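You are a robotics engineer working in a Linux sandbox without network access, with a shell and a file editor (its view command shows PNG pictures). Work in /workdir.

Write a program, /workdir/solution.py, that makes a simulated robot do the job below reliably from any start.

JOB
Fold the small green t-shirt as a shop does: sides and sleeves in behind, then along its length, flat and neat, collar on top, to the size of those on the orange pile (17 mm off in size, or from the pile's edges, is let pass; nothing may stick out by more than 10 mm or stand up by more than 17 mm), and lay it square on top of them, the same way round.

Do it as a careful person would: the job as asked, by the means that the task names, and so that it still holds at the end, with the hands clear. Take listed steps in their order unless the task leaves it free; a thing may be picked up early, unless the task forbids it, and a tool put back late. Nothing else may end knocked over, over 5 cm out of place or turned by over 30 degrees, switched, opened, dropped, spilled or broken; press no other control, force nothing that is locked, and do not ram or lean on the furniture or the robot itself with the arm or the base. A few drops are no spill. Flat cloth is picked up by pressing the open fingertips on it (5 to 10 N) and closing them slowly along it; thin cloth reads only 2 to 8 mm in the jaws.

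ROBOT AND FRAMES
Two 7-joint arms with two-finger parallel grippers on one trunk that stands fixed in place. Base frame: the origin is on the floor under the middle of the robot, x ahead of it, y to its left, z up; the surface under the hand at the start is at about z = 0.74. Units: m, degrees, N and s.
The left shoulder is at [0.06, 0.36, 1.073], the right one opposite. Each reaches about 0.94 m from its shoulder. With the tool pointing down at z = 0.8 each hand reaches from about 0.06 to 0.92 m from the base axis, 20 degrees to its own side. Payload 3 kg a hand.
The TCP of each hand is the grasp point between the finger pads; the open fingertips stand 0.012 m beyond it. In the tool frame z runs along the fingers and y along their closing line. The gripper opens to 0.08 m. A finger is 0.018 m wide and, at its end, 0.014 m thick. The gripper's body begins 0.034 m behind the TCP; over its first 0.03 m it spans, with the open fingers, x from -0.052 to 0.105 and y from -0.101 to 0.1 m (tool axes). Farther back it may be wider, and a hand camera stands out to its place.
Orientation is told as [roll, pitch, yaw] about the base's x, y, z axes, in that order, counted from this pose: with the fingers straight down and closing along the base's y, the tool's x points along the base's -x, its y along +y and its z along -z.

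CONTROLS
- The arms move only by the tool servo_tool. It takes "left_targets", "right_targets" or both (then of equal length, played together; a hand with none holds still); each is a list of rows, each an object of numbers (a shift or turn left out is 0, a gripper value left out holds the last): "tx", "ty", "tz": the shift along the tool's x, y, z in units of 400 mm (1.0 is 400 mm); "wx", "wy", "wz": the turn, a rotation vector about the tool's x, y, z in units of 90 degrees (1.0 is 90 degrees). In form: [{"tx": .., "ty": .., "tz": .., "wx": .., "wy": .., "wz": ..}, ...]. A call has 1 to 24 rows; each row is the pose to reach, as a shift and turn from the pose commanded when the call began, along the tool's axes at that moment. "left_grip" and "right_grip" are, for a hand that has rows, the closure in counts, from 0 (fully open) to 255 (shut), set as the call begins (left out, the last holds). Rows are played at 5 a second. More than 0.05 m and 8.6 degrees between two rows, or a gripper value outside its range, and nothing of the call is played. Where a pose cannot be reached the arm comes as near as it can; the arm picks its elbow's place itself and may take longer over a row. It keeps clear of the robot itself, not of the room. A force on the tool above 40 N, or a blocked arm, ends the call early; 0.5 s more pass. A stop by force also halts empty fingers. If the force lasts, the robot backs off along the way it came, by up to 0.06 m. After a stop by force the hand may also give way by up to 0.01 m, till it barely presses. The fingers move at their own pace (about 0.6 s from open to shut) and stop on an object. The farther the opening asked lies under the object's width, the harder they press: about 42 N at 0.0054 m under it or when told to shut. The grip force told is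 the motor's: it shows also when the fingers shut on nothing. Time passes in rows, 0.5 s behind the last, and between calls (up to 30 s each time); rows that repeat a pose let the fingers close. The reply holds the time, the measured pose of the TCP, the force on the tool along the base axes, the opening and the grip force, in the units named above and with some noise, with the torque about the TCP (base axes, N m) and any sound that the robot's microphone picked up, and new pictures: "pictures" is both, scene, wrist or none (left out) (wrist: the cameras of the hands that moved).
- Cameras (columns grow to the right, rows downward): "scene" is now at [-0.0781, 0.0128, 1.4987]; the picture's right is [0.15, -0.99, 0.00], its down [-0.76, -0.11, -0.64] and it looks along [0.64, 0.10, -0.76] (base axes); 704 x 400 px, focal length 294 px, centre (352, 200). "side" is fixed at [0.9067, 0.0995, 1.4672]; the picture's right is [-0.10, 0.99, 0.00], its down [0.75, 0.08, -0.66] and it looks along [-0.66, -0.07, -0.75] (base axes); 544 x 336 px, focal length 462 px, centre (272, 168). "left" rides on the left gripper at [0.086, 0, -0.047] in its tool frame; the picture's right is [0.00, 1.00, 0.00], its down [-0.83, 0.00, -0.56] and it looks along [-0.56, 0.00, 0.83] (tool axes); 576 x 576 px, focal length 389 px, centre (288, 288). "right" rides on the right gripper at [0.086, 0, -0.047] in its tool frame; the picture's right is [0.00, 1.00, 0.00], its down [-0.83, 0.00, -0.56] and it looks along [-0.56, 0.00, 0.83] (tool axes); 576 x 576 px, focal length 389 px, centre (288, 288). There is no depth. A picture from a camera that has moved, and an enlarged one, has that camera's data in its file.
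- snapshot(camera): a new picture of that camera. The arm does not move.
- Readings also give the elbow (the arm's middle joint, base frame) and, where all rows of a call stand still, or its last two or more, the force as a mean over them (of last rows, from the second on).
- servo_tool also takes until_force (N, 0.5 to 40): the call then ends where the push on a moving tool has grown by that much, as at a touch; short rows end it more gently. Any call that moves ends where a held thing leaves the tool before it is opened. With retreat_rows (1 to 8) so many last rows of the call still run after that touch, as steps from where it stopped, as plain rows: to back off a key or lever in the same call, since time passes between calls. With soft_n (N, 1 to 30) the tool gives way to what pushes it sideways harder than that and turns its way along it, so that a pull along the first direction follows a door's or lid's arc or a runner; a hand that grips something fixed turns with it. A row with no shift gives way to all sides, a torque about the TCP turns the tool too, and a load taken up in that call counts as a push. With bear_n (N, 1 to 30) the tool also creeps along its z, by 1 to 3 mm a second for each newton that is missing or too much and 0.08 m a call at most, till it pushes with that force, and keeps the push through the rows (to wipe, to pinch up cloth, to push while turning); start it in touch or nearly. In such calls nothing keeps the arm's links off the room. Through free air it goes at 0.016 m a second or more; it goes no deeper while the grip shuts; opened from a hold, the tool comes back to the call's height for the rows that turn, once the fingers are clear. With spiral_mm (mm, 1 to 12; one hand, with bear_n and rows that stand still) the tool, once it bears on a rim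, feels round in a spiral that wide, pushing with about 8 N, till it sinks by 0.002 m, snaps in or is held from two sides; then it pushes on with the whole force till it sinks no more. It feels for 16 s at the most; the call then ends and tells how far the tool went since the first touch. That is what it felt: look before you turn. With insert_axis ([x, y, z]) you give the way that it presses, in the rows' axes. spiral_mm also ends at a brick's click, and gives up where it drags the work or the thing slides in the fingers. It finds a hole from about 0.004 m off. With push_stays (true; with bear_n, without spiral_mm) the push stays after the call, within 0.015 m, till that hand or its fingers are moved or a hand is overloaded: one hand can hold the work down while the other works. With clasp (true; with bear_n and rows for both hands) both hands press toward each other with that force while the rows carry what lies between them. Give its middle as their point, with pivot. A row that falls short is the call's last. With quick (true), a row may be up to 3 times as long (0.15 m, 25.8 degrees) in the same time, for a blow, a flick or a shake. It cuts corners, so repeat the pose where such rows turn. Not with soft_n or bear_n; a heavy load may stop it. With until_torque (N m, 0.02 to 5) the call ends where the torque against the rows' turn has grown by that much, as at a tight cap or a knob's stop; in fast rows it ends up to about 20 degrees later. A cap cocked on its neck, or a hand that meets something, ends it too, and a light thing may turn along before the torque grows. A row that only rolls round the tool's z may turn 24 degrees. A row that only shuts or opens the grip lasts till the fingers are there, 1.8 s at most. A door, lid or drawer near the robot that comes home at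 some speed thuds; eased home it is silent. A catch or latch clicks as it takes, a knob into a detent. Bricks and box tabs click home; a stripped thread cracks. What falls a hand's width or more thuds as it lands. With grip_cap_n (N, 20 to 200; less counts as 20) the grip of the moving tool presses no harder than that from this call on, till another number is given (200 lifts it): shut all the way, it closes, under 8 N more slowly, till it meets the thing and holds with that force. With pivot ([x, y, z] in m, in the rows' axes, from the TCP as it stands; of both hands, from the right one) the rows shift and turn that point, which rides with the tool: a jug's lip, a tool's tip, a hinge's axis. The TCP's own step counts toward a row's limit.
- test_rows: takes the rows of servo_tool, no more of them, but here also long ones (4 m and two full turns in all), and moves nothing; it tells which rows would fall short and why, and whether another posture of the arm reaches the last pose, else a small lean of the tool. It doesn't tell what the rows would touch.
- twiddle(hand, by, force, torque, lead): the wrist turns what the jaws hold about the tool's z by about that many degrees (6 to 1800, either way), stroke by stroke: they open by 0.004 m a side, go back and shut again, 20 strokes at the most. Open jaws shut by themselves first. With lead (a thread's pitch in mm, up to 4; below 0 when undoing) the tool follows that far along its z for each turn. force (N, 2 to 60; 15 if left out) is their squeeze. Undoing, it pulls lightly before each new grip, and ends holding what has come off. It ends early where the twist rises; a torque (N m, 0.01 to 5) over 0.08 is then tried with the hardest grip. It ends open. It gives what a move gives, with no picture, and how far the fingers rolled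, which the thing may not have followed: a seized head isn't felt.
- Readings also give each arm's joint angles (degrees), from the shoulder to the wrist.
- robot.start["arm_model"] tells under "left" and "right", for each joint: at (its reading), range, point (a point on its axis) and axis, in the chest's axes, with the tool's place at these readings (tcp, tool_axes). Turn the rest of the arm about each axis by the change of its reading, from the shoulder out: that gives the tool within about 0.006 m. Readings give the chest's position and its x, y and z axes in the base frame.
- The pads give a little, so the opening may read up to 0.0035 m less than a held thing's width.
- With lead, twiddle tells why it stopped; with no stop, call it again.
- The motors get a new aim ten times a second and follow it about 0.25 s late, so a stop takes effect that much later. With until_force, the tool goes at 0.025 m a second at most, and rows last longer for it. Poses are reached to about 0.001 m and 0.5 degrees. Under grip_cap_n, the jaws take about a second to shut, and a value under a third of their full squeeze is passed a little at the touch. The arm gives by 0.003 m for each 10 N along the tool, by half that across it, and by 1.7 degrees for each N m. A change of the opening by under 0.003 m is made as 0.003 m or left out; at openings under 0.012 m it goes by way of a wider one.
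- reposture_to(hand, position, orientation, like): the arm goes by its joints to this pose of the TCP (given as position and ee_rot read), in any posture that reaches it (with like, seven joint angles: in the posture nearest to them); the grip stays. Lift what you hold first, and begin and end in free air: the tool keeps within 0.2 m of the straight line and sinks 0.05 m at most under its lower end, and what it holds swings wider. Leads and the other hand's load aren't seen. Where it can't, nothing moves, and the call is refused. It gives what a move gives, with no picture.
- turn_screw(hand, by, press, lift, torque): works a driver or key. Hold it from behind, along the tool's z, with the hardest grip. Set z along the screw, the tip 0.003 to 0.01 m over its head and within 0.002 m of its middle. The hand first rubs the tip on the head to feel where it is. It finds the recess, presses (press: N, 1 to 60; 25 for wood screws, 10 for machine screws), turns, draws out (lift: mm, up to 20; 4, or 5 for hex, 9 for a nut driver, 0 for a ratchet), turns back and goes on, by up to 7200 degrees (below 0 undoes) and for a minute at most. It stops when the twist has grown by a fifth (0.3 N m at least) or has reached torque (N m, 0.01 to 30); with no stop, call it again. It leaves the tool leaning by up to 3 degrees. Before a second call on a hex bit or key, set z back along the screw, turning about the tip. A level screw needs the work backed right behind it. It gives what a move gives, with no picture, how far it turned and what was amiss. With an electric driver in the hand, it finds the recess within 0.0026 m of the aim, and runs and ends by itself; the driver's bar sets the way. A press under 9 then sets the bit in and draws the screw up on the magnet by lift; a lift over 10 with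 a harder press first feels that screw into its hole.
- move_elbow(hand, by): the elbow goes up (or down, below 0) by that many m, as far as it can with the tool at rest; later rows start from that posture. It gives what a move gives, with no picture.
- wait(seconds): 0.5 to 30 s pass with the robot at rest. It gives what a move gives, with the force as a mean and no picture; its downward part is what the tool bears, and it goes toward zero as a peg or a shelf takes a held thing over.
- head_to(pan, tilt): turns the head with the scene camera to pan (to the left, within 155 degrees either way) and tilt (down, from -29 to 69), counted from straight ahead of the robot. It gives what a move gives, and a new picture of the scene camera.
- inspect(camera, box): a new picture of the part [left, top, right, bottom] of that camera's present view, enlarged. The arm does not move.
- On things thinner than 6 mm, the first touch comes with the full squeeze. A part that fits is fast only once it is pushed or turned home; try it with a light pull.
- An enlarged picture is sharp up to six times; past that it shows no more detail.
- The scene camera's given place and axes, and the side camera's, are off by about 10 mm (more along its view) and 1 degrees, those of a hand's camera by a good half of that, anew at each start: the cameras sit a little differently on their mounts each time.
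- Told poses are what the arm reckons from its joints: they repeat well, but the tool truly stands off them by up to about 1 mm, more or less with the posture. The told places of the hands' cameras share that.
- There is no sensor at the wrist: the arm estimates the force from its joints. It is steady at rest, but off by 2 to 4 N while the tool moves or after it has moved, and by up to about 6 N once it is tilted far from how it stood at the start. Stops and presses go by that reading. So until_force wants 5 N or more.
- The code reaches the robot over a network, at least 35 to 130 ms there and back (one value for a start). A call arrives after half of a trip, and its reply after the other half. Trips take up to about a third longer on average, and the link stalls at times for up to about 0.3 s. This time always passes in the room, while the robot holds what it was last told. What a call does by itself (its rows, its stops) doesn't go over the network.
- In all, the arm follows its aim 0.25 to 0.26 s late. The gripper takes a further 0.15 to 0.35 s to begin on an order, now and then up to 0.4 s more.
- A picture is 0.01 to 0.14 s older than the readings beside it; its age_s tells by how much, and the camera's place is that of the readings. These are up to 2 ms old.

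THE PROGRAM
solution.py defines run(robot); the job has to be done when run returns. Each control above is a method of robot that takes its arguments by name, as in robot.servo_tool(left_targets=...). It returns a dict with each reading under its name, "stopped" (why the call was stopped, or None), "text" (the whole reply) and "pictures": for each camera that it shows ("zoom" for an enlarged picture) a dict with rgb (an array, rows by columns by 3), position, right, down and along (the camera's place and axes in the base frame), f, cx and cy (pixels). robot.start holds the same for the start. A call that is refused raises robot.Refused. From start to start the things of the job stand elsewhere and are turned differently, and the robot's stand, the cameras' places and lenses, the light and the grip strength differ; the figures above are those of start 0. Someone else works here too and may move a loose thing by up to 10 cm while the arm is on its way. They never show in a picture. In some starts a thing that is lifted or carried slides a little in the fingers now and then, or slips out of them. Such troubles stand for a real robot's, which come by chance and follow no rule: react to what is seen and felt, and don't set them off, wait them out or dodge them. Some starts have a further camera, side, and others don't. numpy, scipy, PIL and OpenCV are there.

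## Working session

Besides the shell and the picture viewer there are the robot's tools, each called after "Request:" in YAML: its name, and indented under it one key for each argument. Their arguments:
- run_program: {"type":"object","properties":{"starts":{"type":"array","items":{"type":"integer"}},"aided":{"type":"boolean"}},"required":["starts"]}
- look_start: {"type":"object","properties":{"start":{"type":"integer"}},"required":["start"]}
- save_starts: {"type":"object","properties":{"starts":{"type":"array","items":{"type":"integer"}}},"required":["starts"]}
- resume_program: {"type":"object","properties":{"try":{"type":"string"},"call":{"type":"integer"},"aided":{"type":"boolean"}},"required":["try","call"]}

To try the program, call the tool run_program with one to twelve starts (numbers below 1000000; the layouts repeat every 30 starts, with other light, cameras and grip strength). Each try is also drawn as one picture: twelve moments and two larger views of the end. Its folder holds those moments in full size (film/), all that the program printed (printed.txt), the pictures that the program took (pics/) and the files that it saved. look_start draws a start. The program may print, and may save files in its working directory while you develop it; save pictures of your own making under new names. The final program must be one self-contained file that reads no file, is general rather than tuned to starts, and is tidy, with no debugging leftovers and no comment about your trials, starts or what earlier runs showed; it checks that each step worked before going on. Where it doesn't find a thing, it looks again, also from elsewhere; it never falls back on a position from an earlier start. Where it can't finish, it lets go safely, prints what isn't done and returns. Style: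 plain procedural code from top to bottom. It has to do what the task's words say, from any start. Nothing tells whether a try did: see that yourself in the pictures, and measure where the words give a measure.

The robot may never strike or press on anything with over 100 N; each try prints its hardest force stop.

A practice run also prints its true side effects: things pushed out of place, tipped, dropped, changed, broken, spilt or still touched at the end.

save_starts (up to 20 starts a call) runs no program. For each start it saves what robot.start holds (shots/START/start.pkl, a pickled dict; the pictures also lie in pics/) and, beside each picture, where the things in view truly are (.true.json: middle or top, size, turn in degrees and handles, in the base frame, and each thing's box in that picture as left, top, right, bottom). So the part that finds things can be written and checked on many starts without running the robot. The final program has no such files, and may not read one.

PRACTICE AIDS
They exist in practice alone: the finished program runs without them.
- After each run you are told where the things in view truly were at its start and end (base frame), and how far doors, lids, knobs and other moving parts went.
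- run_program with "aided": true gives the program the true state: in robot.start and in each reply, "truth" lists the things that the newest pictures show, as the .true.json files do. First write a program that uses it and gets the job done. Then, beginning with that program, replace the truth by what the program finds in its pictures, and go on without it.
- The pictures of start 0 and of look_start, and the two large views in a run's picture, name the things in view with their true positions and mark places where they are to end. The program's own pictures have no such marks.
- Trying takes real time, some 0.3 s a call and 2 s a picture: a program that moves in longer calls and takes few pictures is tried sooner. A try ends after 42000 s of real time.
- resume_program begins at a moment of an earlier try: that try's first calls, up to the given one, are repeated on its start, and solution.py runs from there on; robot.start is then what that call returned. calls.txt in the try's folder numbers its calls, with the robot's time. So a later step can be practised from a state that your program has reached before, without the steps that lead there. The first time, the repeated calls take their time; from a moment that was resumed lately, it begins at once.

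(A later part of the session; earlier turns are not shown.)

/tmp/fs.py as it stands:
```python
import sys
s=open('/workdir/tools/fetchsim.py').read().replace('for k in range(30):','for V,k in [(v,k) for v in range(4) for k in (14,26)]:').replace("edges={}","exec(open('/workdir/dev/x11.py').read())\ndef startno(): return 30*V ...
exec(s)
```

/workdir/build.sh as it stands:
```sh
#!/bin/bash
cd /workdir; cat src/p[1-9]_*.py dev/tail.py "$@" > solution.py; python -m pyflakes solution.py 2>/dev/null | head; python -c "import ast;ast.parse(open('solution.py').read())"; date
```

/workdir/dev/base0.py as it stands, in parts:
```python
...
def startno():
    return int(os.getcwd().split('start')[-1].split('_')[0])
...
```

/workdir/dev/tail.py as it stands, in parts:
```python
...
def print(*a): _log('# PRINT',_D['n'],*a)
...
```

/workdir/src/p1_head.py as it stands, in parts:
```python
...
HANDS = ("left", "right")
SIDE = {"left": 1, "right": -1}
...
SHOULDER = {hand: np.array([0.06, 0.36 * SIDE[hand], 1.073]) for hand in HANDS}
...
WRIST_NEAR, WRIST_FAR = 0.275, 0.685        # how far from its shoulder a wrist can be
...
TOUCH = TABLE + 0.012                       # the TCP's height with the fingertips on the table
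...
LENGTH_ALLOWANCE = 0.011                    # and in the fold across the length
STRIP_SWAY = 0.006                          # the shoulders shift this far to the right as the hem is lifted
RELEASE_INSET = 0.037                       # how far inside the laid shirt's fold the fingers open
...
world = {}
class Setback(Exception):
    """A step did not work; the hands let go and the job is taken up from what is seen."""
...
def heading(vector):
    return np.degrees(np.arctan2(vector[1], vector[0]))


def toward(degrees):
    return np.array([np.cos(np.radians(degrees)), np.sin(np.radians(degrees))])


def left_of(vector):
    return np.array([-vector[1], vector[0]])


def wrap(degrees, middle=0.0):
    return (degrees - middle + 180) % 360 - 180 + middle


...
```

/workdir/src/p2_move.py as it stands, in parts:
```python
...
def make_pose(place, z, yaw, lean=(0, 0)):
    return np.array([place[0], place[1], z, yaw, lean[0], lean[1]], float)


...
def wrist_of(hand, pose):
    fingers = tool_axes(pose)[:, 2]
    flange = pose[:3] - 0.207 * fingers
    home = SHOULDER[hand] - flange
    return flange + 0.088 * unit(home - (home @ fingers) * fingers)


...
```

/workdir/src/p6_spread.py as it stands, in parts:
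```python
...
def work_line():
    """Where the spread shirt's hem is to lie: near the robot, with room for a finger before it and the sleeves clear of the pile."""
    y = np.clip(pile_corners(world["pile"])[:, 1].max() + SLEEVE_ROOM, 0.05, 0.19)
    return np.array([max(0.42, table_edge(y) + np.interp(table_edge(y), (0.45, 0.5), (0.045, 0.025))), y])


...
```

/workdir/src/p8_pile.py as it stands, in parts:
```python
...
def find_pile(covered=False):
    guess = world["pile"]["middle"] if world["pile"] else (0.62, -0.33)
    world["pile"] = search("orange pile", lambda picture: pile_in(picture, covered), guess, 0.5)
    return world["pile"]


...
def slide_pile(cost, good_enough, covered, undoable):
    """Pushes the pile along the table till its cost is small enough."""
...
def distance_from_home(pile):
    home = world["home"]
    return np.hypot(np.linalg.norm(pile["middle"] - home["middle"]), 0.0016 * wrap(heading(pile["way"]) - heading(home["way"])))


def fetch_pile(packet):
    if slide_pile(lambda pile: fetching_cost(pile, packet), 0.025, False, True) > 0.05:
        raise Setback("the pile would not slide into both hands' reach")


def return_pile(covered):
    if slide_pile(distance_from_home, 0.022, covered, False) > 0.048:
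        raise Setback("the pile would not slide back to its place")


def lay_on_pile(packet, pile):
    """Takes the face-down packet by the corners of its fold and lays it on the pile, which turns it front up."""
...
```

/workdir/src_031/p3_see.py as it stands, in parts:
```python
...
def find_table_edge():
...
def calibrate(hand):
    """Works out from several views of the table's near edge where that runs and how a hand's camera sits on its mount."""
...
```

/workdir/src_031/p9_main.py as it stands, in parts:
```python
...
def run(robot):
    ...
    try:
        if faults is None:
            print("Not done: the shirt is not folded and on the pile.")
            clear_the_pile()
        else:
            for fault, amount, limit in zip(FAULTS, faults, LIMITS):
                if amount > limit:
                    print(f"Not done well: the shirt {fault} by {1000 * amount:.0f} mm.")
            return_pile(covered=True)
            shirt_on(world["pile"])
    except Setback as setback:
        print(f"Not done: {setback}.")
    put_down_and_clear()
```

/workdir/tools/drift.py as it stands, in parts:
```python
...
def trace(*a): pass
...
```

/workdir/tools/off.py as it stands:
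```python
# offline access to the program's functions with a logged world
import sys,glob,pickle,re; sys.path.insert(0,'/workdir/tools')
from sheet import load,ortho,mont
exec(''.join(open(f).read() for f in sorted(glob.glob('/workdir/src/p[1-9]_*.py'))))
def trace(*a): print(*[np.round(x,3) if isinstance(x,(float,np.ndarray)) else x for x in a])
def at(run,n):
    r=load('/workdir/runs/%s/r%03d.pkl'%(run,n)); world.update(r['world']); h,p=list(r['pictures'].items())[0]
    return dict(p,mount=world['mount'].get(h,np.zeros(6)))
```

```bash
cd /workdir && cat src/p6_spread.py src/p7_fold.py; cat dev/tail.py dev/x7.py tools/pushes.py
```

```text
# ---------------------------------------------------------------- spreading the shirt out

def farthest(y, reach):
    """How far ahead the right hand gets at y, within that reach of its shoulder."""
    return SHOULDER["right"][0] + np.sqrt(max(reach ** 2 - (y - SHOULDER["right"][1]) ** 2, 0.1))


def work_line():
    """Where the spread shirt's hem is to lie: near the robot, with room for a finger before it and the sleeves clear of the pile."""
    y = np.clip(pile_corners(world["pile"])[:, 1].max() + SLEEVE_ROOM, 0.05, 0.19)
    return np.array([max(0.42, table_edge(y) + np.interp(table_edge(y), (0.45, 0.5), (0.045, 0.025))), y])


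def work_middle():
    return work_line() + [0.17, 0]


def lift_to(grasp, waypoint):
    place, z, _ = waypoint
    carry_pair(grasp, [(grasp["middle"], max(TABLE + 0.1, pose_of("left")[2]), grasp["facing"]),
                       ((grasp["middle"] + place) / 2, z + 0.03, 0), (place, z + 0.01, 0), waypoint], hold=2)


def lay_toward_robot(grasp, length, drag, far_x, wipe, swing=False):
    """Lays what hangs from both hands out towards the robot, from no farther than far_x; a swing lands its end farther out."""
    end, way = work_line() + [0.03, 0], np.array([-1.0, 0])
    path = laying_path(end, way, min(length, far_x - end[0]), drag, TABLE, 0)
    far = path[0][0]
    if swing:
        carry_pair(grasp, [(far + 0.3 * way, TABLE + length + 0.04, 0)], hold=2)
        carry_pair(grasp, [(far, TABLE + length + 0.03, 0), (far, TABLE + length - 0.1, 0)], step=0.14, turn=24, quick=True)
        carry_pair(grasp, path[2:])
    else:
        lift_to(grasp, (far, TABLE + length + 0.03, 0))
        carry_pair(grasp, [(far, TABLE + length - 0.01, 0)] + path[1:])
    let_go(HANDS, wipe * way)


def shake_out(shirt, choice):
    """Hangs the shirt from one tip, takes its lowest end with the other hand and lays it down stretched between them."""
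    spokes = shirt["points"] - shirt["middle"]
    length = np.linalg.norm(spokes, axis=1)
    tips = np.flatnonzero(length == np.max([np.roll(length, k) for k in range(-20, 21)], axis=0))
    tips = sorted(tips, key=lambda tip: 0.3 * spokes[tip, 1] - length[tip])
    poses = [pinch_pose("right", shirt["points"][tip] - 0.014 * unit(spokes[tip]), unit(spokes[tip]), 0)[0] for tip in tips
             if shirt["points"][tip, 0] > table_edge(shirt["points"][tip, 1]) + 0.02]
    poses = [pose for pose in poses if pose is not None]
    if not poses:
        return take_to_middle(shirt)
    hold_by_tip_and_tail(poses[choice % len(poses)])


def take_to_middle(shirt):
    """Lifts the shirt by its nearest spot that lies well on the table or on the pile, and puts it down at the work place."""
    depth = cv2.distanceTransform(shirt["mask"].astype(np.uint8), cv2.DIST_L2, 5) * CELL
    spots = MAP_ORIGIN + np.argwhere(depth > min(0.03, 0.8 * depth.max())) * CELL
    outside = outside_pile(spots)
    awkward = ((outside > -0.04) & (outside < 0.05)) | (spots[:, 0] < table_edge(spots[:, 1]) + 0.03)
    best = (np.linalg.norm(spots - work_line(), axis=1) + awkward).argmin()
    floor = TABLE + PILE_HEIGHT * (outside[best] < 0)
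    poses = {hand: pinch_pose(hand, spots[best], toward(90), 0, floor=floor)[0] for hand in HANDS}
    hand = "right" if poses["left"] is None or spots[best, 1] < -0.2 else "left"
    pinch({hand: poses[hand]}, 0.04, 0.001, floor)
    yaw = pose_of(hand)[3]
    carry({hand: [shifted(pose_of(hand), up=0.33)] + [make_pose(work_middle(), TABLE + up, yaw) for up in (0.4, 0.07)]})
    let_go([hand], (0, 0), 0.05)


def hold_by_tip_and_tail(tip):
    pinch({"right": tip}, 0.04, 0.001)
    x, y = work_line() + [0.12, 0]
    y = min(y + 0.12, np.sqrt(0.8 ** 2 - (x - 0.06) ** 2) - 0.36)
    carry({"right": [shifted(pose_of("right"), up=0.1)] + [make_pose((x, y + aside), TABLE + up, 0) for aside, up in (
        (-0.15, 0.3), (0, 0.53), (-0.03, 0.40), (-0.37, 0.21))]})
    move({"left": viewpoint("left", (x, y - 0.06), 0.36)}, step=0.08, turn=18, quick=True)
    tail = shirt_in(photograph("left"), TABLE + 0.008)
    if not tail:
        raise Setback("the hanging end of the shirt is not to be seen")
    end = tail["points"][tail["points"][:, 1].argmax()]
    if np.linalg.norm(end - pose_of("right")[:2]) < 0.24:
        raise Setback("the shirt still hangs in a bundle")
    way = unit(end - tail["points"][np.linalg.norm(tail["points"] - end, axis=1) < 0.05].mean(axis=0))
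    trace("tail", end, way)
    pinch({"left": pinch_pose("left", end - 0.012 * way, way, 0)[0]}, 0.04, 0.001)
    grasp = dict(pair_grasp(), span=0.36)
    grasp["right"] = 0.0
    carry_pair(grasp, [(work_middle(), TABLE + 0.36, 0)])
    grasp = pull_taut(grasp, (work_middle(), TABLE + 0.36, 0), 0.18)
    lay_toward_robot(grasp, 0.31, 0.05, farthest(work_line()[1] - 0.15, 0.765) + 0.07, 0.02)


def hold_by_shoulders(shirt, frame):
    """Hangs the shirt from above its side seams and trails its hem over the table, which lays the hem flat."""
    spots = []
    for side in (1, -1):
        way = unit(0.5 * side * frame["u"] - frame["v"])
        place = on_shirt(frame, 0.148 * side, 0.066)
        spots.append((place + (edge_from(shirt, place, way) - 0.014) * way, way))
    grasp = pinch_pair(spots, 0.04, 0.0019)
    grasp["span"] += 0.008
    y = work_line()[1]
    end = np.array([max(0.335 + y / 3, table_edge(y) - 0.06), y])
    path = [(end + [back, 0], TABLE + up, 0) for back, up in ((0.46, 0.385), (0.37, 0.335), (0.07, 0.06), (0, 0.025))]
    back = table_edge(y) + 0.06 - end[0]
    if back > 0:
        path += [(end + [back / 2, 0], TABLE + 0.03 + back / 3, 0), (end + [back, 0], TABLE + 0.035, 0)]
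    lift_to(grasp, path[0])
    carry_pair(grasp, path[1:])
    let_go(HANDS, (-0.015, 0))


def hem_corner(shirt, frame, side, half_width=HALF_WIDTH):
    """The seen corner of the hem on one side."""
    inside = on_shirt(frame, side * (half_width - 0.022), LENGTH - 0.022)
    return inside + sum(way * edge_from(shirt, inside, way) for way in (side * frame["u"], frame["v"]))


def hold_by_hem(shirt, frame):
    """Hangs the shirt from the corners of its hem and lays it out with the hem towards the robot."""
    spots = [(hem_corner(shirt, frame, side) - 0.015 * side * frame["u"] - 0.014 * frame["v"], frame["v"]) for side in (1, -1)]
    grasp = pinch_pair(spots, 0.04, 0.0017, scoop=3)
    above = (work_middle(), TABLE + 0.43, 0)
    lift_to(grasp, above)
    far_x = farthest(work_line()[1] - 0.15, 0.912) - 0.045
    lay_toward_robot(pull_taut(grasp, above, 0.03), 0.40, 0.045, far_x, 0.04, swing=far_x < work_line()[0] + 0.385)


def side_paths(places, trails, outward):
    """For each hand its pinch on a side of the shirt and its way after it.

    The hand at the hem leans back to pass under the other arm, and if need be towards its own side as well.
    """
    plans = []
    for hands, far_yaw, near_tilt in product((HANDS, HANDS[::-1]), (0, 180), (0, 18)):
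        paths, cost = {}, far_yaw / 20
        for hand, place, trail, yaw, lean, tilt in zip(hands, places, trails, (far_yaw, 0), (0, 20), (0, near_tilt)):
            pose, strain = pinch_pose(hand, place, outward, -yaw * SIDE[hand], lean_wanted=lean)
            if pose is not None:
                paths[hand] = [pose] + [leaned(hand, make_pose(*step, pose[3], pose[4:] - [0, tilt * SIDE[hand]])) for step in trail]
                cost += strain + 0.7 * np.linalg.norm((paths[hand][-1] - pose)[4:])
        if len(paths) == 2 and min(headroom(pose) for path in paths.values() for pose in path) > 0.004:
            gap = min(gap_between(dict(zip(paths, poses))) for poses in zip(*paths.values()))
            plans.append((cost + 1000 * max(0, -gap), paths))
    plans = [paths for _, paths in sorted(plans, key=lambda plan: plan[0])]
    if not plans:
        raise Setback("a side of the shirt lies out of reach")
    approach = lambda hand, pose: [leaned(hand, shifted(pose, (0, 0.12 * SIDE[hand]), 0.13)), shifted(pose, up=0.06)]
    return next((paths for paths in plans if all_in_reach({hand: approach(hand, path[0]) + path for hand, path in paths.items()})), plans[0])


def carry_side(places, trails, outward):
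    """Pinches a side of the shirt at two places, takes them along their trails and lets go."""
    park()
    paths = side_paths(places, trails, outward)
    pinch({hand: path[0] for hand, path in paths.items()}, 0.04, 0.0015)
    with suppress(FellShort):                               # the next look tells whether it went far enough
        carry({hand: path[1:] for hand, path in paths.items()}, step=0.035)
    let_go(HANDS, -0.035 * outward)


def turn_over(shirt, frame):
    """Lifts the flat shirt by its right side, or by its left one if it lies far out, and lays it down as one turns a page."""
    side, across = (1, 0.15) if frame["collar"][0] > 0.93 else (-1, 0.31)
    way = -side * frame["u"]
    places = [on_shirt(frame, 0.14 * side, np.clip(frame["collar"][0] - 0.73, 0.11, 0.2) if side < 0 else 0.13),
              hem_corner(shirt, frame, side) + 0.016 * (way - frame["v"])]
    trails = [[(place, TABLE + 0.1), (place, TABLE + 0.42)]
              + [step[:2] for step in laying_path(place + across * way, way, 0.31, 0.02, TABLE, 0, last=0.026)] for place in places]
    carry_side(places, trails, -way)


def sleeve_reach(shirt, frame, side):
    return np.max(side * (shirt["points"] - frame["collar"]) @ frame["u"])


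def sleeve_stroke(hand, frame):
    """The first and last pose of a stroke along the sleeve on the hand's side, so high that only raised cloth is met."""
    way, cuff = SIDE[hand] * frame["u"] + frame["v"] / 3, on_shirt(frame, 0.255 * SIDE[hand], 0.157)
    for length in (0.14, 0.12, 0.1):
        first = pinch_pose(hand, cuff - length * way, left_of(way), -90 * SIDE[hand])[0]
        if first is not None:
            stroke = np.array([first, leaned(hand, make_pose(cuff, first[2], first[3]))])
            stroke[:, 2] = TOUCH + 0.007 + 0.0001 * np.linalg.norm(stroke[:, 4:], axis=1)
            if min(headroom(pose) for pose in np.linspace(*stroke, 10)) > 0.003:
                return stroke
    return None


def brush_sleeve(frame, side):
    """Holds the shirt down with one hand and strokes a sleeve outward with the other."""
    hand, other = HANDS[::side]
    holder = pinch_pose(other, on_shirt(frame, -0.09 * side, 0.17), frame["v"], 90 * side)[0]
    stroke = sleeve_stroke(hand, frame)
    if holder is None or stroke is None:
        raise Missed("a sleeve lies out of reach")
    travel({hand: shifted(stroke[0], up=0.06), other: shifted(holder, up=0.06)}, 0.03)
    move({other: shifted(holder, up=0.004)}, step=0.01, until_force=10)
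    stay([other], hold=2, bear_n=7, push_stays=True)
    move({hand: stroke}, step=0.015)
    move({name: shifted(pose_of(name), up=0.06) for name in HANDS}, step=0.03)


def spread_out():
    """Works the shirt open till it lies flat and face down with its hem towards the robot."""
    last, shakes, turns, hem_holds, misses, brushed_at = None, 0, 0, 0, 0, {}
    for _ in range(24):
        shirt = find_shirt(work_middle() + [0.04, 0])
        body, hem, top = read_outline(shirt)
        body["u"] = body["u"] * np.sign(body["u"][1])
        straight = body["v"][0] < -0.95 and np.linalg.norm(on_shirt(body, 0, LENGTH) - work_line()) < 0.06
        face_up = straight and shirt["front_up"] and body["score"] > 0.75
        face_down = straight and not shirt["front_up"] and body["score"] > 0.9 - 0.02 * hem_holds
        hem_shows = hem["score"] > (0.72 if last == "shoulders" and hem["v"][0] > 0.9 else 0.8)
        sleeves = {side: sleeve_reach(shirt, body, side) for side in (1, -1)}
        # A cuff that is tucked under does not yield to brushing; it ends up inside the fold.
        brushed_at = {side: reach for side, reach in brushed_at.items() if sleeves[side] < 0.228}
        to_brush = [side for side in sleeves if brushed_at.get(side, 0) + 0.025 < sleeves[side] < 0.228]
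        trace("look", last, body["score"], hem["score"], top["score"], shirt["front_up"], shirt["area"], list(sleeves.values()))
        try:
            if face_up and turns < 2:
                last, turns, hem_holds, brushed_at = "side", turns + 1, 0, {}
                turn_over(shirt, body)
            elif face_down and to_brush and last != "side":
                last, brushed_at[to_brush[0]] = "brush", sleeves[to_brush[0]]
                brush_sleeve(body, to_brush[0])
            elif face_down and min(sleeves.values()) > 0.175:
                return
            elif hem_shows and not face_up and hem_holds < 4 and (last != "hem" or body["score"] > 0.7):
                last, hem_holds = "hem", hem_holds + 1
                hold_by_hem(shirt, hem)
            elif top["score"] > 0.75 and not face_up and last != "shoulders":
                last, hem_holds, brushed_at = "shoulders", 0, {}
                hold_by_shoulders(shirt, top)
            else:
                last, shakes, turns, hem_holds, brushed_at = "ends", shakes + 1, 0, 0, {}
                shake_out(shirt, (shakes - 1) // 2)
        except Setback as setback:
            print(f"Spreading the shirt: {setback}.")
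            if isinstance(setback, Missed):
                misses += 1
                last = None if misses % 3 else last
            put_down_and_clear()
    raise Setback("the shirt would not lie flat")


# ---------------------------------------------------------------- folding

def insist(amount, fault, kind=0):
    """Gives up this attempt if a fault, of a kind as in FAULTS, is greater than is allowed now."""
    if amount > world["allowed"][kind]:
        raise Setback(f"the shirt {fault} by {1000 * amount:.0f} mm")


def arc(start, end, end_z, height):
    """Places and heights on the arc that turns cloth over from start to end."""
    return [(start + (end - start) * (1 - np.cos(angle)) / 2, TOUCH + 0.005 + (end_z - TOUCH - 0.005) * angle / np.pi + height * np.sin(angle))
            for angle in np.linspace(0, np.pi, 9)[1:]]


def read_face_down(folded_side=0):
    """The spread shirt's outline and its axes, with u towards the robot's left."""
    shirt = find_shirt(work_line() + [0.21, 0])
    u, v = shirt_model()[0].T
    frame = fit_outline(shirt, 1.0 * ((np.abs(u) < 0.135) | (v > 0.2)) * (u * folded_side < 0.07))
    if frame["score"] < 0.6 or frame["v"][0] > -0.85:
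        raise Setback("the shirt no longer lies straight")
    return shirt, dict(frame, u=frame["u"] * np.sign(frame["u"][1]))


def sleeve_tip(shirt, frame, side):
    """The place (u, v) to pinch a sleeve."""
    outward = side * frame["u"]
    across, along = (shirt["points"] - frame["collar"]) @ outward, (shirt["points"] - frame["collar"]) @ frame["v"]
    sleeve = (along > 0.095) & (along < 0.15) & (across > 0.12)
    if not sleeve.any():
        raise Setback("a sleeve is not where it was expected")
    v = np.clip(along[sleeve][across[sleeve].argmax()] + 0.012, 0.108, 0.135)
    return 0.2 + edge_from(shirt, on_shirt(frame, 0.2 * side, v), outward, reach=0.08) - 0.014, v


def landing_place(frame, side, pinched, u, v):
    """Where a pinch is taken to: (u, v), or nearer the hem if neither hand can take it there."""
    for lower in np.arange(0, 0.06, 0.005):
        end = on_shirt(frame, side * (u + 0.15 * lower), v + lower)
        if any(np.linalg.norm(end - shoulder[:2]) < 0.845 and np.linalg.norm(pinched - shoulder[:2]) < 0.86 for shoulder in SHOULDER.values()):
            break
    return end


def fold_side(side, other_done):
    """Takes the sleeve's end and the hem's corner of one side (+1 is the left) and folds that side onto the back."""
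    shirt, frame = read_face_down(-side * other_done)
    outward, width = side * frame["u"], world["pile"]["size"][1] - WIDTH_GAIN
    corner = hem_corner(shirt, frame, side) - frame["collar"]
    takes = [(*sleeve_tip(shirt, frame, side), width, SLEEVE_ALLOWANCE[other_done], TOUCH + 0.016 + 0.004 * other_done),
             (corner @ outward - 0.014, corner @ frame["v"] - 0.018, width - TAPER, HEM_ALLOWANCE, TOUCH + 0.011)]
    places, trails = [], []
    for u, v, wanted, allowance, z in takes:
        line = wanted / 2
        if other_done:
            line = min(line + 0.009, wanted - edge_from(shirt, on_shirt(frame, 0, min(v, LENGTH - 0.04)), -outward, reach=0.15))
        places.append(on_shirt(frame, side * u, v))
        end = landing_place(frame, side, places[-1], 2 * line - u + allowance, v)
        trails.append(arc(places[-1], end, z, 0.42 * np.linalg.norm(end - places[-1])))
        trace("fold", side, u, v, line)
    carry_side(places, trails, outward)


def side_line(patch, start, way, outward, distances):
    """A straight line through the outline beside a run of places: a point on it and its way."""
    places = [start + distance * way for distance in distances]
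    edge = np.array([place + outward * edge_from(patch, place, outward, reach=0.16) for place in places])
    line = cv2.fitLine(edge.astype(np.float32), cv2.DIST_L2, 0, 0.01, 0.01).ravel().astype(float)
    return line[2:], line[:2] * np.sign(line[:2] @ way)


def read_strip():
    """Measures the shirt with both sides folded in: its outline, its axes and its width at the hem."""
    strip = find_shirt(work_line() + [0.21, 0], TABLE + 0.008)
    down = np.linalg.eigh(np.cov(np.argwhere(strip["mask"]).T))[1][:, 1]
    down *= -np.sign(down[0])
    aside = -left_of(down)
    along = (strip["points"] - strip["middle"]) @ down
    collar = strip["middle"] + along.min() * down
    edges = np.array([[edge_from(strip, collar + v * down, side * aside, reach=0.16) for side in (1, -1)] for v in (0.07, 0.13, 0.22, 0.3, 0.39)])
    widths = edges.sum(axis=1)
    trace("strip", widths, np.ptp(along), down)
    insist(abs(widths[:3].max() + WIDTH_GAIN - world["pile"]["size"][1]) - 0.003, "is off the pile's width with its sides folded in")
    return strip, {"collar": collar, "u": aside, "v": down}, widths[-1]


def fold_length():
    """Takes the hem's two corners, pulls the shoulders into reach and lays the corners on them."""
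    strip, frame, hem_width = read_strip()
    corners = [hem_corner(strip, frame, side, hem_width / 2) for side in (1, -1)]
    middle = np.mean(corners, axis=0)
    spots = [(corner + unit(middle - corner) * min(0.014, np.linalg.norm(middle - corner) - 0.056) - 0.016 * frame["v"], frame["v"])
             for corner in corners]
    grasp = pinch_pair(spots, 0.052, 0.002, scoop=8)
    hem = (grasp["middle"] - frame["collar"]) @ frame["v"]
    pull = max(0.012, frame["collar"][0] - farthest(frame["collar"][1] - 0.07, 0.85)) * frame["v"]
    end = on_shirt(frame, -STRIP_SWAY, 2 * world["pile"]["size"][0] - hem + LENGTH_ALLOWANCE) + pull
    path = [(grasp["middle"] + pull, TOUCH + 0.02)] + arc(grasp["middle"] + pull, end, TOUCH + 0.026, 0.14)[1:]
    facings = np.interp(range(len(path)), (1, len(path) - 1), (grasp["facing"], heading(-frame["v"])))
    carry_pair(grasp, [(*step, facing) for step, facing in zip(path, facings)], step=0.04)
    let_go(HANDS, -0.035 * frame["v"])
    return frame["collar"] + pull + 0.11 * frame["v"], -frame["v"]


def read_packet(guess, way, floor=TABLE):
    """Measures the folded shirt whose collar points about that way: middle, way, size and the two corners of its fold."""
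    patch = find_shirt(guess, floor + 0.012, 0.44)
    box = cv2.boxPoints(cv2.minAreaRect((patch["points"] * 1000).astype(np.float32))) / 1000
    way = max((unit(box[k] - box[k - 1]) for k in range(4)), key=lambda side: side @ way)
    aside = left_of(way)
    fold, fold_way = side_line(patch, patch["middle"], aside, -way, np.arange(-0.06, 0.061, 0.015))
    sides = [side_line(patch, fold, way, side * aside, np.arange(0.025, 0.11, 0.015)) for side in (1, -1)]
    corners = [fold + fold_way * ((place - fold) @ left_of(run)) / (fold_way @ left_of(run)) for place, run in sides]
    size = np.ptp(patch["points"] @ np.array([way, aside]).T, axis=0)
    trace("packet", box.mean(axis=0), heading(way), size, corners)
    return dict(patch, middle=box.mean(axis=0), way=way, size=size, corners=corners)


def turn_packet(packet):
    """Presses the open fingers on the packet and slides it round till its collar points the other way from the pile's."""
    turn = wrap(180 * (world["pile"]["way"][0] > 0) - heading(packet["way"]), -90)
    y = max(work_line()[1], np.clip(world["pile"]["middle"][0] - 0.64, 0.11, 0.15))
    goal = np.array([max(0.5, table_edge(y) + 0.125), y])
    if abs(turn) < 20:
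        return packet
    start = make_pose(packet["middle"] - 0.01 * packet["way"], TABLE + 0.08, heading(packet["way"]))
    travel({"left": start})
    move({"left": shifted(start, up=-0.055)}, step=0.01, until_force=8)
    stay(["left"], hold=3, bear_n=6)
    move({"left": make_pose(goal, pose_of("left")[2], start[3] + 1.04 * turn)}, turn=7, bear_n=6)
    move({"left": shifted(pose_of("left"), up=0.08)}, step=0.03)
    return read_packet(goal, toward(heading(packet["way"]) + turn))




# ================= development wrapper =================
import time as _time, pickle as _pickle, os as _os, builtins as _b, traceback as _tb
_D={'n':0,'t0':_time.time()}
def _fmt(a):
    if isinstance(a,(float,np.floating)): return '%.4g'%a if abs(a)>=1 else ('%.4f'%a).rstrip('0')
    if isinstance(a,(list,tuple,np.ndarray)): return '['+','.join(_fmt(x) for x in a)+']'
    return str(a)
def _log(*a):
    with open('log.txt','a') as f: _b.print(*[_fmt(x) for x in a],file=f)
def trace(*a): _log('#',_D['n'],*a)
def print(*a): _log('# PRINT',_D['n'],*a)
def startno(): return int(_os.getcwd().split('start')[-1].split('_')[0])
class _Proxy:
    def __init__(s,r): s.r=r; s.start=r.start; s.Refused=r.Refused
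    def __getattr__(s,name):
        def call(**kw):
            if name=='servo_tool' and _D.get('watch') and any(holds(h) for h in HANDS): kw.setdefault('pictures',_D['watch'])
            r=getattr(s.r,name)(**kw); _D['n']+=1
            import sys; f=sys._getframe(1); who=[]
            while f and len(who)<5: who.append(f.f_code.co_name); f=f.f_back
            q=r if 'left_position' in r else world['reading']
            _log('[%d]'%_D['n'],'t=%s w=%.0f'%(q['time'],_time.time()-_D['t0']),'<'.join(w for w in who if w not in('move','call','<lambda>')),*([f"{h[0]}:{_fmt(q[h+'_position'])}{_fmt(np.round(q[h+'_ee_rot']))} F{_fmt(np.round(q[h+'_ft_force']))} w{q[h+'_grip_width']}" for h in HANDS] if name!='snapshot' else []),'STOP '+str(r['stopped'])[:100] if r.get('stopped') else '')
            for ln in r['text'].split('\n'):
                if not ln.startswith(('time:','left_','right_','chest','head pan','taken')) and 'allow a turn' not in ln and ln.strip(): _log('    TXT',ln[:250])
            if 'left_joint angles' in r: _log('    q',np.round(r['left_joint angles']),np.round(r['right_joint angles']))
            for t in r.get('truth') or []:
                if 'green' in t['name']: _log('    T green',t['own_corners'],'neck',t['neck'],'top',t['top_z'],'corners',np.array(t['corners'])[:,:2])
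                elif 'orange' in t['name'] and name=='snapshot': _log('    T orange',t['centre'],t['yaw']+90)
            if r.get('pictures'):
                out={k:(v if k!='pictures' else {c:{a:(b if a!='rgb' else cv2.imencode('.jpg',b[...,::-1],[1,97])[1]) for a,b in p.items()} for c,p in v.items()}) for k,v in r.items()}
                out['world']={k:v for k,v in world.items() if k!='robot'}; out['who']=who
                _pickle.dump(out,open('r%03d.pkl'%_D['n'],'wb'))
            return r
        return call
def resume_from(robot,path,n):
    world.update(_pickle.load(open('/workdir/runs/%s/r%03d.pkl'%(path,n),'rb'))['world'],robot=robot); _D['n']=n
    world['reading']=robot.wait(seconds=0.5)
_run=run
def run(robot):
    try: (experiment if 'experiment' in globals() else _run)(_Proxy(robot))
    except Exception: _log('# EXC',_tb.format_exc())
    _log('# END')
_fl=fold_and_lay; _fs=find_shirt
def fold_and_lay():
    _D['att']=_D.get('att',0)+1; trace('attempt',_D['att'])
    return _fl()
def find_shirt(*a,**k):
    if world['reading']['time']>CAP: raise RuntimeError('dev time cap')
    return _fs(*a,**k)
CAP=1100
import re,glob,sys,numpy as np
for D in sorted(sum([glob.glob('/workdir/runs/'+q) for q in sys.argv[1].split(',')],[])):
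    log=open(D+'/log.txt').read()
    for m in re.finditer(r'# \d+ pile (\S+) (\S+) [^\n]*\n# (\d+) push (\w+) (\S+) (\S+) (\S+) (.*?)find_pile[^\n]*\n(?:    [^\n]*\n)*# \d+ pile (\S+) (\S+) (\S+)',log,re.S):
        a,b,c=[np.array(eval(m[k])) for k in (1,6,9)]; w=lambda x:(x+180)%360-180
        q=re.findall(r' push<\S+ .*?%s:(\[\S*?\])(\[\S*?\]) F\S+ w(\S+)'%m[4][0],m[8])
        L=np.linalg.norm(b-a)
        print(D.split('/')[-1],'L%d'%(int(D.split('start')[1])%30),m[4],m[5],'len%.2f bend%.0f got%.0f err%s w%s size%s'%(L,w(float(m[7])-float(m[2]))/L,w(float(m[10])-float(m[2]))/L,((c-b)*1e3).round(),q[-1][2] if q else '',m[11]),'ret' if 'return_pile' in m[8] else '')
```

```bash
cd /workdir && cp -r src src_033 && cat tools/fetchsim.py && python tools/pushes.py '031_*,033_*' | awk '{print}' | head -70
```

```text
import sys,json,time; sys.path.insert(0,'/workdir/tools')
exec(open('/workdir/tools/off.py').read())
edges={}
for d in glob.glob('/workdir/runs/0[12]*_start*'):
    try: m=re.findall(r'survey \w+ \d+ (\[\S*\])',open(d+'/log.txt').read())
    except: continue
    if m: edges[int(d.split('start')[1])%30]=eval(m[-1])[6]
rng=np.random.default_rng(int(sys.argv[1]) if len(sys.argv)>1 else 0); J=float(sys.argv[2]) if len(sys.argv)>2 else 0
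for k in range(30):
    t=[t for t in json.load(open('/workdir/shots/%d/pics/000_scene.true.json'%k))['things'] if 'orange' in t['name']]; t=max(t,key=lambda t:t['centre'][2])
    world['edge']=(edges.get(k,t['centre'][0]-0.25),0)
    pile=dict(middle=np.array(t['centre'][:2])+J*toward(rng.uniform(0,360)),way=toward(t['yaw']+90),size=np.array([0.2255,0.187])); world['pile']=world['home']=pile
    y = max(work_line()[1], np.clip(world["pile"]["middle"][0] - 0.64, 0.11, 0.15))
    packet={'points':np.array([[0.5,y-0.095]])}
    o='%2d e%.2f (%.2f,%.2f,%3.0f) wl%s y%.2f c%.3f'%(k,world['edge'][0],*pile['middle'],heading(pile['way']),work_line().round(2),y,fetching_cost(pile,packet))
    t0=time.time()
    for cost,und in((lambda p:fetching_cost(p,packet),True),(distance_from_home,False)):
        for i in range(6):
            plan=cost(pile)>0.025 and plan_push(pile,cost,und)
            if not plan: break
            pile=plan[2][-1]; pile=dict(pile,middle=pile['middle']+rng.normal(0,0.005,2),way=toward(heading(pile['way'])+np.sign(plan[1])*2+rng.normal(0,1.5)))
            o+=' %s%d>(%.2f,%.2f,%.0f)'%(plan[0][0],plan[1],*pile['middle'],heading(pile['way']))
        o+=' c%.3f |'%cost(pile)
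    print(o,'%.1fs'%(time.time()-t0))
031_start243 L3 right 90 len0.08 bend80 got121 err[-5. -3.] w0.0799 size[0.2216,0.1847] 
031_start243 L3 right -90 len0.07 bend-80 got-149 err[-9. -7.] w0.0799 size[0.2336,0.1943] ret
031_start246 L6 right 90 len0.20 bend183 got202 err[ 3. -3.] w0.0794 size[0.2244,0.1871] 
031_start246 L6 right -90 len0.19 bend-225 got-236 err[ 4. -9.] w0.08 size[0.2402,0.1884] ret
031_start250 L10 right 90 len0.14 bend141 got162 err[-2. -5.] w0.0796 size[0.2233,0.1869] 
031_start250 L10 right -90 len0.13 bend-181 got-196 err[ 0. -3.] w0.0799 size[0.2239,0.1869] ret
031_start250 L10 right 90 len0.14 bend161 got182 err[ 1. -4.] w0.0799 size[0.2239,0.1879] 
031_start250 L10 right -90 len0.14 bend-161 got-187 err[-6. -2.] w0.0799 size[0.2407,0.2015] ret
031_start259 L19 right 90 len0.17 bend182 got202 err[-2. -3.] w0.08 size[0.2227,0.1866] 
031_start259 L19 right -90 len0.16 bend-203 got-242 err[ -9. -11.] w0.08 size[0.2339,0.2027] ret
031_start386 L26 right 90 len0.13 bend181 got207 err[-3. -4.] w0.0796 size[0.2253,0.186] 
031_start386 L26 right -90 len0.13 bend-202 got-92 err[14. -1.] w0.0448 size[0.2266,0.1995] ret
031_start416 L26 right 90 len0.14 bend181 got208 err[-1. -2.] w0.0796 size[0.2253,0.1863] 
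031_start416 L26 left -90 len0.12 bend-161 got-144 err[-3. -6.] w0.0447 size[0.2351,0.1962] ret
031_start524 L14 right 90 len0.22 bend183 got185 err[1. 1.] w0.0445 size[0.2271,0.1862] 
031_start524 L14 right -90 len0.21 bend-162 got-100 err[21.  2.] w0.0448 size[0.2244,0.1982] ret
031_start554 L14 right 90 len0.22 bend184 got183 err[2. 3.] w0.0451 size[0.228,0.1869] 
031_start554 L14 right -90 len0.23 bend-121 got-105 err[ 6. -7.] w0.0448 size[0.2455,0.1992] ret
033_start245 L5 right 90 len0.13 bend181 got197 err[ 0. -4.] w0.0799 size[0.2256,0.1882] 
033_start245 L5 right -90 len0.12 bend-222 got-237 err[-4. -7.] w0.0799 size[0.2387,0.199] ret
033_start247 L7 right 90 len0.09 bend0 got36 err[-4. -6.] w0.0796 size[0.2241,0.1871] 
033_start247 L7 right -90 len0.08 bend-40 got-60 err[ 1. -2.] w0.0799 size[0.2236,0.1863] ret
033_start249 L9 right 90 len0.12 bend181 got214 err[-3. -4.] w0.0799 size[0.2234,0.1858] 
033_start249 L9 right -90 len0.11 bend-221 got-241 err[ -1. -12.] w0.0797 size[0.2417,0.1977] ret
033_start446 L26 right 90 len0.13 bend181 got207 err[-2. -4.] w0.0795 size[0.224,0.1856] 
033_start446 L26 right -90 len0.13 bend-222 got-110 err[11. -6.] w0.0449 size[0.2352,0.1974] ret
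033_start476 L26 right 90 len0.14 bend181 got206 err[-1. -3.] w0.0801 size[0.225,0.1863] 
033_start476 L26 right -90 len0.14 bend-223 got-129 err[12. -5.] w0.0451 size[0.2472,0.2054] ret
033_start584 L14 right 90 len0.22 bend184 got172 err[5. 6.] w0.045 size[0.2263,0.1867] 
033_start584 L14 right -90 len0.23 bend-142 got-107 err[10.  0.] w0.045 size[0.227,0.1859] ret
033_start614 L14 right 90 len0.22 bend184 got180 err[3. 3.] w0.045 size[0.2282,0.1857] 
033_start614 L14 right -90 len0.22 bend-142 got-96 err[ 17. -10.] w0.0447 size[0.2332,0.2032] ret
033_start644 L14 right 90 len0.22 bend183 got174 err[7. 5.] w0.0451 size[0.2264,0.1864] 
033_start644 L14 right -90 len0.23 bend-121 got-58 err[24.  7.] w0.0451 size[0.2263,0.202] ret
033_start674 L14 right 90 len0.22 bend184 got189 err[3. 1.] w0.045 size[0.2274,0.1862] 
033_start674 L14 right -90 len0.23 bend-142 got-93 err[17.  1.] w0.0449 size[0.2244,0.1962] ret
```

```bash
cd /workdir && python - <<'E'
import re
def sub(f,a,b):
    s=open(f).read(); assert s.count(a)==1,(f,a,s.count(a)); open(f,'w').write(s.replace(a,b))
sub('src/p1_head.py','STRIP_SWAY = 0.006   ','STRIP_SWAY = 0.002   ')
sub('src/p8_pile.py','0.025, False, True) > 0.05:','0.025, False, True) > 0.065:')
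sub('src/p8_pile.py','''def return_pile(covered):
    if slide_pile(distance_from_home, 0.022, covered, False) > 0.048:
        raise Setback("the pile would not slide back to its place")
''','''def return_pile(covered):
    """Slides the pile back and tells whether it is in its place."""
    slide_pile(distance_from_home, 0.022, covered, False)
    pile, home = world["pile"], world["home"]
    return np.linalg.norm(pile["middle"] - home["middle"]) < 0.05 and pile["way"] @ home["way"] > np.cos(np.radians(30))
''')
sub('src/p9_main.py','''            return_pile(covered=True)
''','''            if not return_pile(covered=True):
                print("Not done well: the pile would not slide back to its place.")
''')
E
cat tools/off.py; python tools/fetchsim.py | egrep '^(14|26| 6|19|11|25|29| 8)'
```

```text
# offline access to the program's functions with a logged world
import sys,glob,pickle,re; sys.path.insert(0,'/workdir/tools')
from sheet import load,ortho,mont
exec(''.join(open(f).read() for f in sorted(glob.glob('/workdir/src/p[1-9]_*.py'))))
def trace(*a): print(*[np.round(x,3) if isinstance(x,(float,np.ndarray)) else x for x in a])
def at(run,n):
    r=load('/workdir/runs/%s/r%03d.pkl'%(run,n)); world.update(r['world']); h,p=list(r['pictures'].items())[0]
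    return dict(p,mount=world['mount'].get(h,np.zeros(6)))
 6 e0.42 (0.70,-0.46,-10) wl[0.46 0.05] y0.11 c0.232 r90>(0.67,-0.26,29) c0.000 | r-90>(0.70,-0.46,-14) c0.007 | 0.4s
 8 e0.42 (0.71,-0.41,-17) wl[0.46 0.05] y0.11 c0.221 r90>(0.70,-0.20,26) c0.000 | r-90>(0.72,-0.41,-20) c0.016 | 0.3s
11 e0.42 (0.62,-0.25, -4) wl[0.46 0.13] y0.13 c0.018 c0.018 | c0.000 | 0.0s
14 e0.52 (0.80,-0.36,-14) wl[0.54 0.05] y0.15 c0.255 r90>(0.77,-0.15,29) c0.010 | r-90>(0.81,-0.37,-10) c0.008 | 0.4s
19 e0.42 (0.74,-0.35,-15) wl[0.46 0.05] y0.11 c0.196 r90>(0.73,-0.18,18) c0.018 | r-90>(0.74,-0.34,-17) c0.006 | 0.4s
25 e0.42 (0.70,-0.41,  4) wl[0.46 0.05] y0.11 c0.167 r90>(0.67,-0.28,30) c0.000 | r-90>(0.72,-0.41,-4) c0.021 | 0.4s
26 e0.42 (0.71,-0.23,-20) wl[0.46 0.17] y0.17 c0.118 r90>(0.73,-0.10,6) c0.014 | l-90>(0.73,-0.22,-13) c0.023 | 0.4s
29 e0.42 (0.67,-0.29,-10) wl[0.46 0.09] y0.11 c0.097 r90>(0.67,-0.17,6) c0.000 | r-90>(0.66,-0.30,-9) c0.014 | 0.4s
```

```bash
cd /workdir && cat > dev/x11.py <<'E'
VAR={0:(0.5,100,0),1:(0.35,100,170),2:(0.1,100,330),3:(0.2,130,250)}
def variant(): return VAR[(startno()//30)%4]
def pushing_pose(hand, pile, side, gap=0.0):
    a,b,c=variant()
    inward = toward(heading(pile["way"]) + side)
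    half = pile["size"][int(side % 180 != 0)] / 2
    pose = make_pose(pile["middle"] - (half + 0.011 + gap) * inward, TOUCH + 0.005, wrap(heading(inward) + 180, -25 * SIDE[hand]), 30 * inward)
    arm = wrist_of(hand, pose) - SHOULDER[hand]
    lack = np.clip(np.linalg.norm(arm) - WRIST_FAR - 0.008, 0, 0.03)
    away = np.sign(arm[:2] @ left_of(inward)) * left_of(inward)
    return pose + lack * np.r_[-a * away, 0.0003 * b, 0, b * away - c * inward]
_move=move
def move(paths, **k):
    if k.get('opening')==0.045 and len(paths)==1: k['opening']=0.08
    return _move(paths, **k)
def experiment(robot):
    world.update(robot=robot, reading=robot.start, pile=None, touched=False, yaw=dict.fromkeys(HANDS, 0.0), mount={hand: np.zeros(6) for hand in HANDS})
    find_table_edge(); calibrate('right'); world['home']=find_pile()
    y = max(work_line()[1], np.clip(world["pile"]["middle"][0] - 0.64, 0.11, 0.15))
    packet={'points':np.array([[0.5,y-0.095]])}
    for k in range(3):
        for f in (lambda:fetch_pile(packet),lambda:trace('home',return_pile(False),distance_from_home(world['pile']),world['pile']['middle']-world['home']['middle'],heading(world['pile']['way'])-heading(world['home']['way']))):
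            try: f()
            except Setback as e: print(e)
E
for v in 0 1 2 3; do sed -e "s#^edges={}#exec(open('/workdir/dev/x11.py').read()); variant=lambda:VAR[$v]\nedges={}#" -e 's/in range(30)/in (14,26,19,8)/' tools/fetchsim.py > /tmp/fs.py; python /tmp/fs.py; echo; done; ./build.sh dev/x11.py
```

```text
14 e0.52 (0.80,-0.36,-14) wl[0.54 0.05] y0.15 c0.255 r90>(0.79,-0.17,24) c0.043 | r-90>(0.82,-0.37,-5) c0.022 | 0.8s
26 e0.42 (0.71,-0.23,-20) wl[0.46 0.17] y0.17 c0.118 r90>(0.73,-0.11,4) c0.016 | l-90>(0.72,-0.24,-12) c0.018 | 0.4s
19 e0.42 (0.74,-0.35,-15) wl[0.46 0.05] y0.11 c0.196 r90>(0.73,-0.18,17) c0.022 | r-90>(0.74,-0.34,-16) c0.004 | 0.4s
 8 e0.42 (0.71,-0.41,-17) wl[0.46 0.05] y0.11 c0.221 r90>(0.70,-0.21,24) c0.000 | r-90>(0.71,-0.41,-21) c0.007 | 0.4s

14 e0.52 (0.80,-0.36,-14) wl[0.54 0.05] y0.15 c0.255 r90>(0.78,-0.16,26) c0.031 | r-90>(0.82,-0.37,-5) c0.024 | 0.8s
26 e0.42 (0.71,-0.23,-20) wl[0.46 0.17] y0.17 c0.118 r90>(0.73,-0.11,4) c0.016 | l-90>(0.73,-0.23,-9) c0.022 | 0.4s
19 e0.42 (0.74,-0.35,-15) wl[0.46 0.05] y0.11 c0.196 r90>(0.73,-0.18,17) c0.022 | r-90>(0.74,-0.34,-16) c0.004 | 0.4s
 8 e0.42 (0.71,-0.41,-17) wl[0.46 0.05] y0.11 c0.221 r90>(0.70,-0.21,24) c0.000 | r-90>(0.71,-0.41,-21) c0.007 | 0.4s

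14 e0.52 (0.80,-0.36,-14) wl[0.54 0.05] y0.15 c0.255 r90>(0.79,-0.17,24) c0.043 | r-90>(0.82,-0.37,-5) c0.022 | 0.8s
26 e0.42 (0.71,-0.23,-20) wl[0.46 0.17] y0.17 c0.118 r90>(0.73,-0.11,4) c0.016 | l-90>(0.73,-0.23,-4) c0.030 | 0.7s
19 e0.42 (0.74,-0.35,-15) wl[0.46 0.05] y0.11 c0.196 r90>(0.73,-0.18,17) c0.022 | r-90>(0.74,-0.34,-16) c0.004 | 0.4s
 8 e0.42 (0.71,-0.41,-17) wl[0.46 0.05] y0.11 c0.221 r90>(0.70,-0.21,24) c0.000 | r-90>(0.71,-0.41,-21) c0.007 | 0.4s

14 e0.52 (0.80,-0.36,-14) wl[0.54 0.05] y0.15 c0.255 r90>(0.78,-0.15,28) c0.025 | r-90>(0.81,-0.35,-6) c0.025 | 0.6s
26 e0.42 (0.71,-0.23,-20) wl[0.46 0.17] y0.17 c0.118 r90>(0.73,-0.11,4) c0.016 | r-90>(0.71,-0.24,-22) c0.009 | 0.4s
19 e0.42 (0.74,-0.35,-15) wl[0.46 0.05] y0.11 c0.196 r90>(0.73,-0.18,17) c0.022 | r-90>(0.74,-0.34,-16) c0.004 | 0.4s
 8 e0.42 (0.71,-0.41,-17) wl[0.46 0.05] y0.11 c0.221 r90>(0.70,-0.21,24) c0.000 | r-90>(0.71,-0.41,-21) c0.007 | 0.4s

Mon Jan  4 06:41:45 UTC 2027
```

```bash
cd /workdir && sed -i -e '1s/.*/VAR={0:(0.4,130,200),1:(0.3,100,300),2:(0.15,160,250),3:(0.5,130,100)}/' -e 's/0.008, 0, 0.03)/0.008, 0, 0.035)/' -e 's/0.0003 \* b/0.0005 * b/' dev/x11.py
for v in 0 1 2 3; do sed -e "s#^edges={}#exec(open('/workdir/dev/x11.py').read()); variant=lambda:VAR[$v]\nedges={}#" -e 's/in range(30)/in (14,26,19,8)/' tools/fetchsim.py > /tmp/fs.py; python /tmp/fs.py; echo; done; ./build.sh dev/x11.py; python -c "
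for s in range(704,1000,30): print(s,s%30,(s//30)%4, s+12,(s+12)%30,((s+12)//30)%4)"
```

```text
14 e0.52 (0.80,-0.36,-14) wl[0.54 0.05] y0.15 c0.255 r90>(0.78,-0.15,28) c0.025 | r-90>(0.80,-0.37,-14) c0.005 | 0.4s
26 e0.42 (0.71,-0.23,-20) wl[0.46 0.17] y0.17 c0.118 r90>(0.73,-0.11,4) c0.016 | r-90>(0.71,-0.24,-22) c0.009 | 0.4s
19 e0.42 (0.74,-0.35,-15) wl[0.46 0.05] y0.11 c0.196 r90>(0.73,-0.18,17) c0.022 | r-90>(0.74,-0.34,-16) c0.004 | 0.4s
 8 e0.42 (0.71,-0.41,-17) wl[0.46 0.05] y0.11 c0.221 r90>(0.70,-0.21,24) c0.000 | r-90>(0.71,-0.41,-21) c0.007 | 0.4s

14 e0.52 (0.80,-0.36,-14) wl[0.54 0.05] y0.15 c0.255 r90>(0.78,-0.15,28) c0.025 | r-90>(0.80,-0.36,-12) c0.008 | 0.4s
26 e0.42 (0.71,-0.23,-20) wl[0.46 0.17] y0.17 c0.118 r90>(0.73,-0.11,4) c0.016 | r-90>(0.71,-0.24,-22) c0.009 | 0.4s
19 e0.42 (0.74,-0.35,-15) wl[0.46 0.05] y0.11 c0.196 r90>(0.73,-0.18,17) c0.022 | r-90>(0.74,-0.34,-16) c0.004 | 0.4s
 8 e0.42 (0.71,-0.41,-17) wl[0.46 0.05] y0.11 c0.221 r90>(0.70,-0.21,24) c0.000 | r-90>(0.71,-0.41,-21) c0.007 | 0.4s

14 e0.52 (0.80,-0.36,-14) wl[0.54 0.05] y0.15 c0.255 r90>(0.78,-0.15,28) c0.025 | r-90>(0.80,-0.36,-12) c0.008 | 0.4s
26 e0.42 (0.71,-0.23,-20) wl[0.46 0.17] y0.17 c0.118 r90>(0.73,-0.11,4) c0.016 | r-90>(0.71,-0.24,-22) c0.009 | 0.4s
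19 e0.42 (0.74,-0.35,-15) wl[0.46 0.05] y0.11 c0.196 r90>(0.73,-0.18,17) c0.022 | r-90>(0.74,-0.34,-16) c0.004 | 0.4s
 8 e0.42 (0.71,-0.41,-17) wl[0.46 0.05] y0.11 c0.221 r90>(0.70,-0.21,24) c0.000 | r-90>(0.71,-0.41,-21) c0.007 | 0.3s

14 e0.52 (0.80,-0.36,-14) wl[0.54 0.05] y0.15 c0.255 r90>(0.78,-0.15,28) c0.025 | r-90>(0.80,-0.36,-12) c0.008 | 0.4s
26 e0.42 (0.71,-0.23,-20) wl[0.46 0.17] y0.17 c0.118 r90>(0.73,-0.11,4) c0.016 | r-90>(0.71,-0.24,-22) c0.009 | 0.4s
19 e0.42 (0.74,-0.35,-15) wl[0.46 0.05] y0.11 c0.196 r90>(0.73,-0.18,17) c0.022 | r-90>(0.74,-0.34,-16) c0.004 | 0.4s
 8 e0.42 (0.71,-0.41,-17) wl[0.46 0.05] y0.11 c0.221 r90>(0.70,-0.21,24) c0.000 | r-90>(0.71,-0.41,-21) c0.007 | 0.4s

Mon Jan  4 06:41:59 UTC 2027
704 14 3 716 26 3
734 14 0 746 26 0
764 14 1 776 26 1
794 14 2 806 26 2
824 14 3 836 26 3
854 14 0 866 26 0
884 14 1 896 26 1
914 14 2 926 26 2
944 14 3 956 26 3
974 14 0 986 26 0
```

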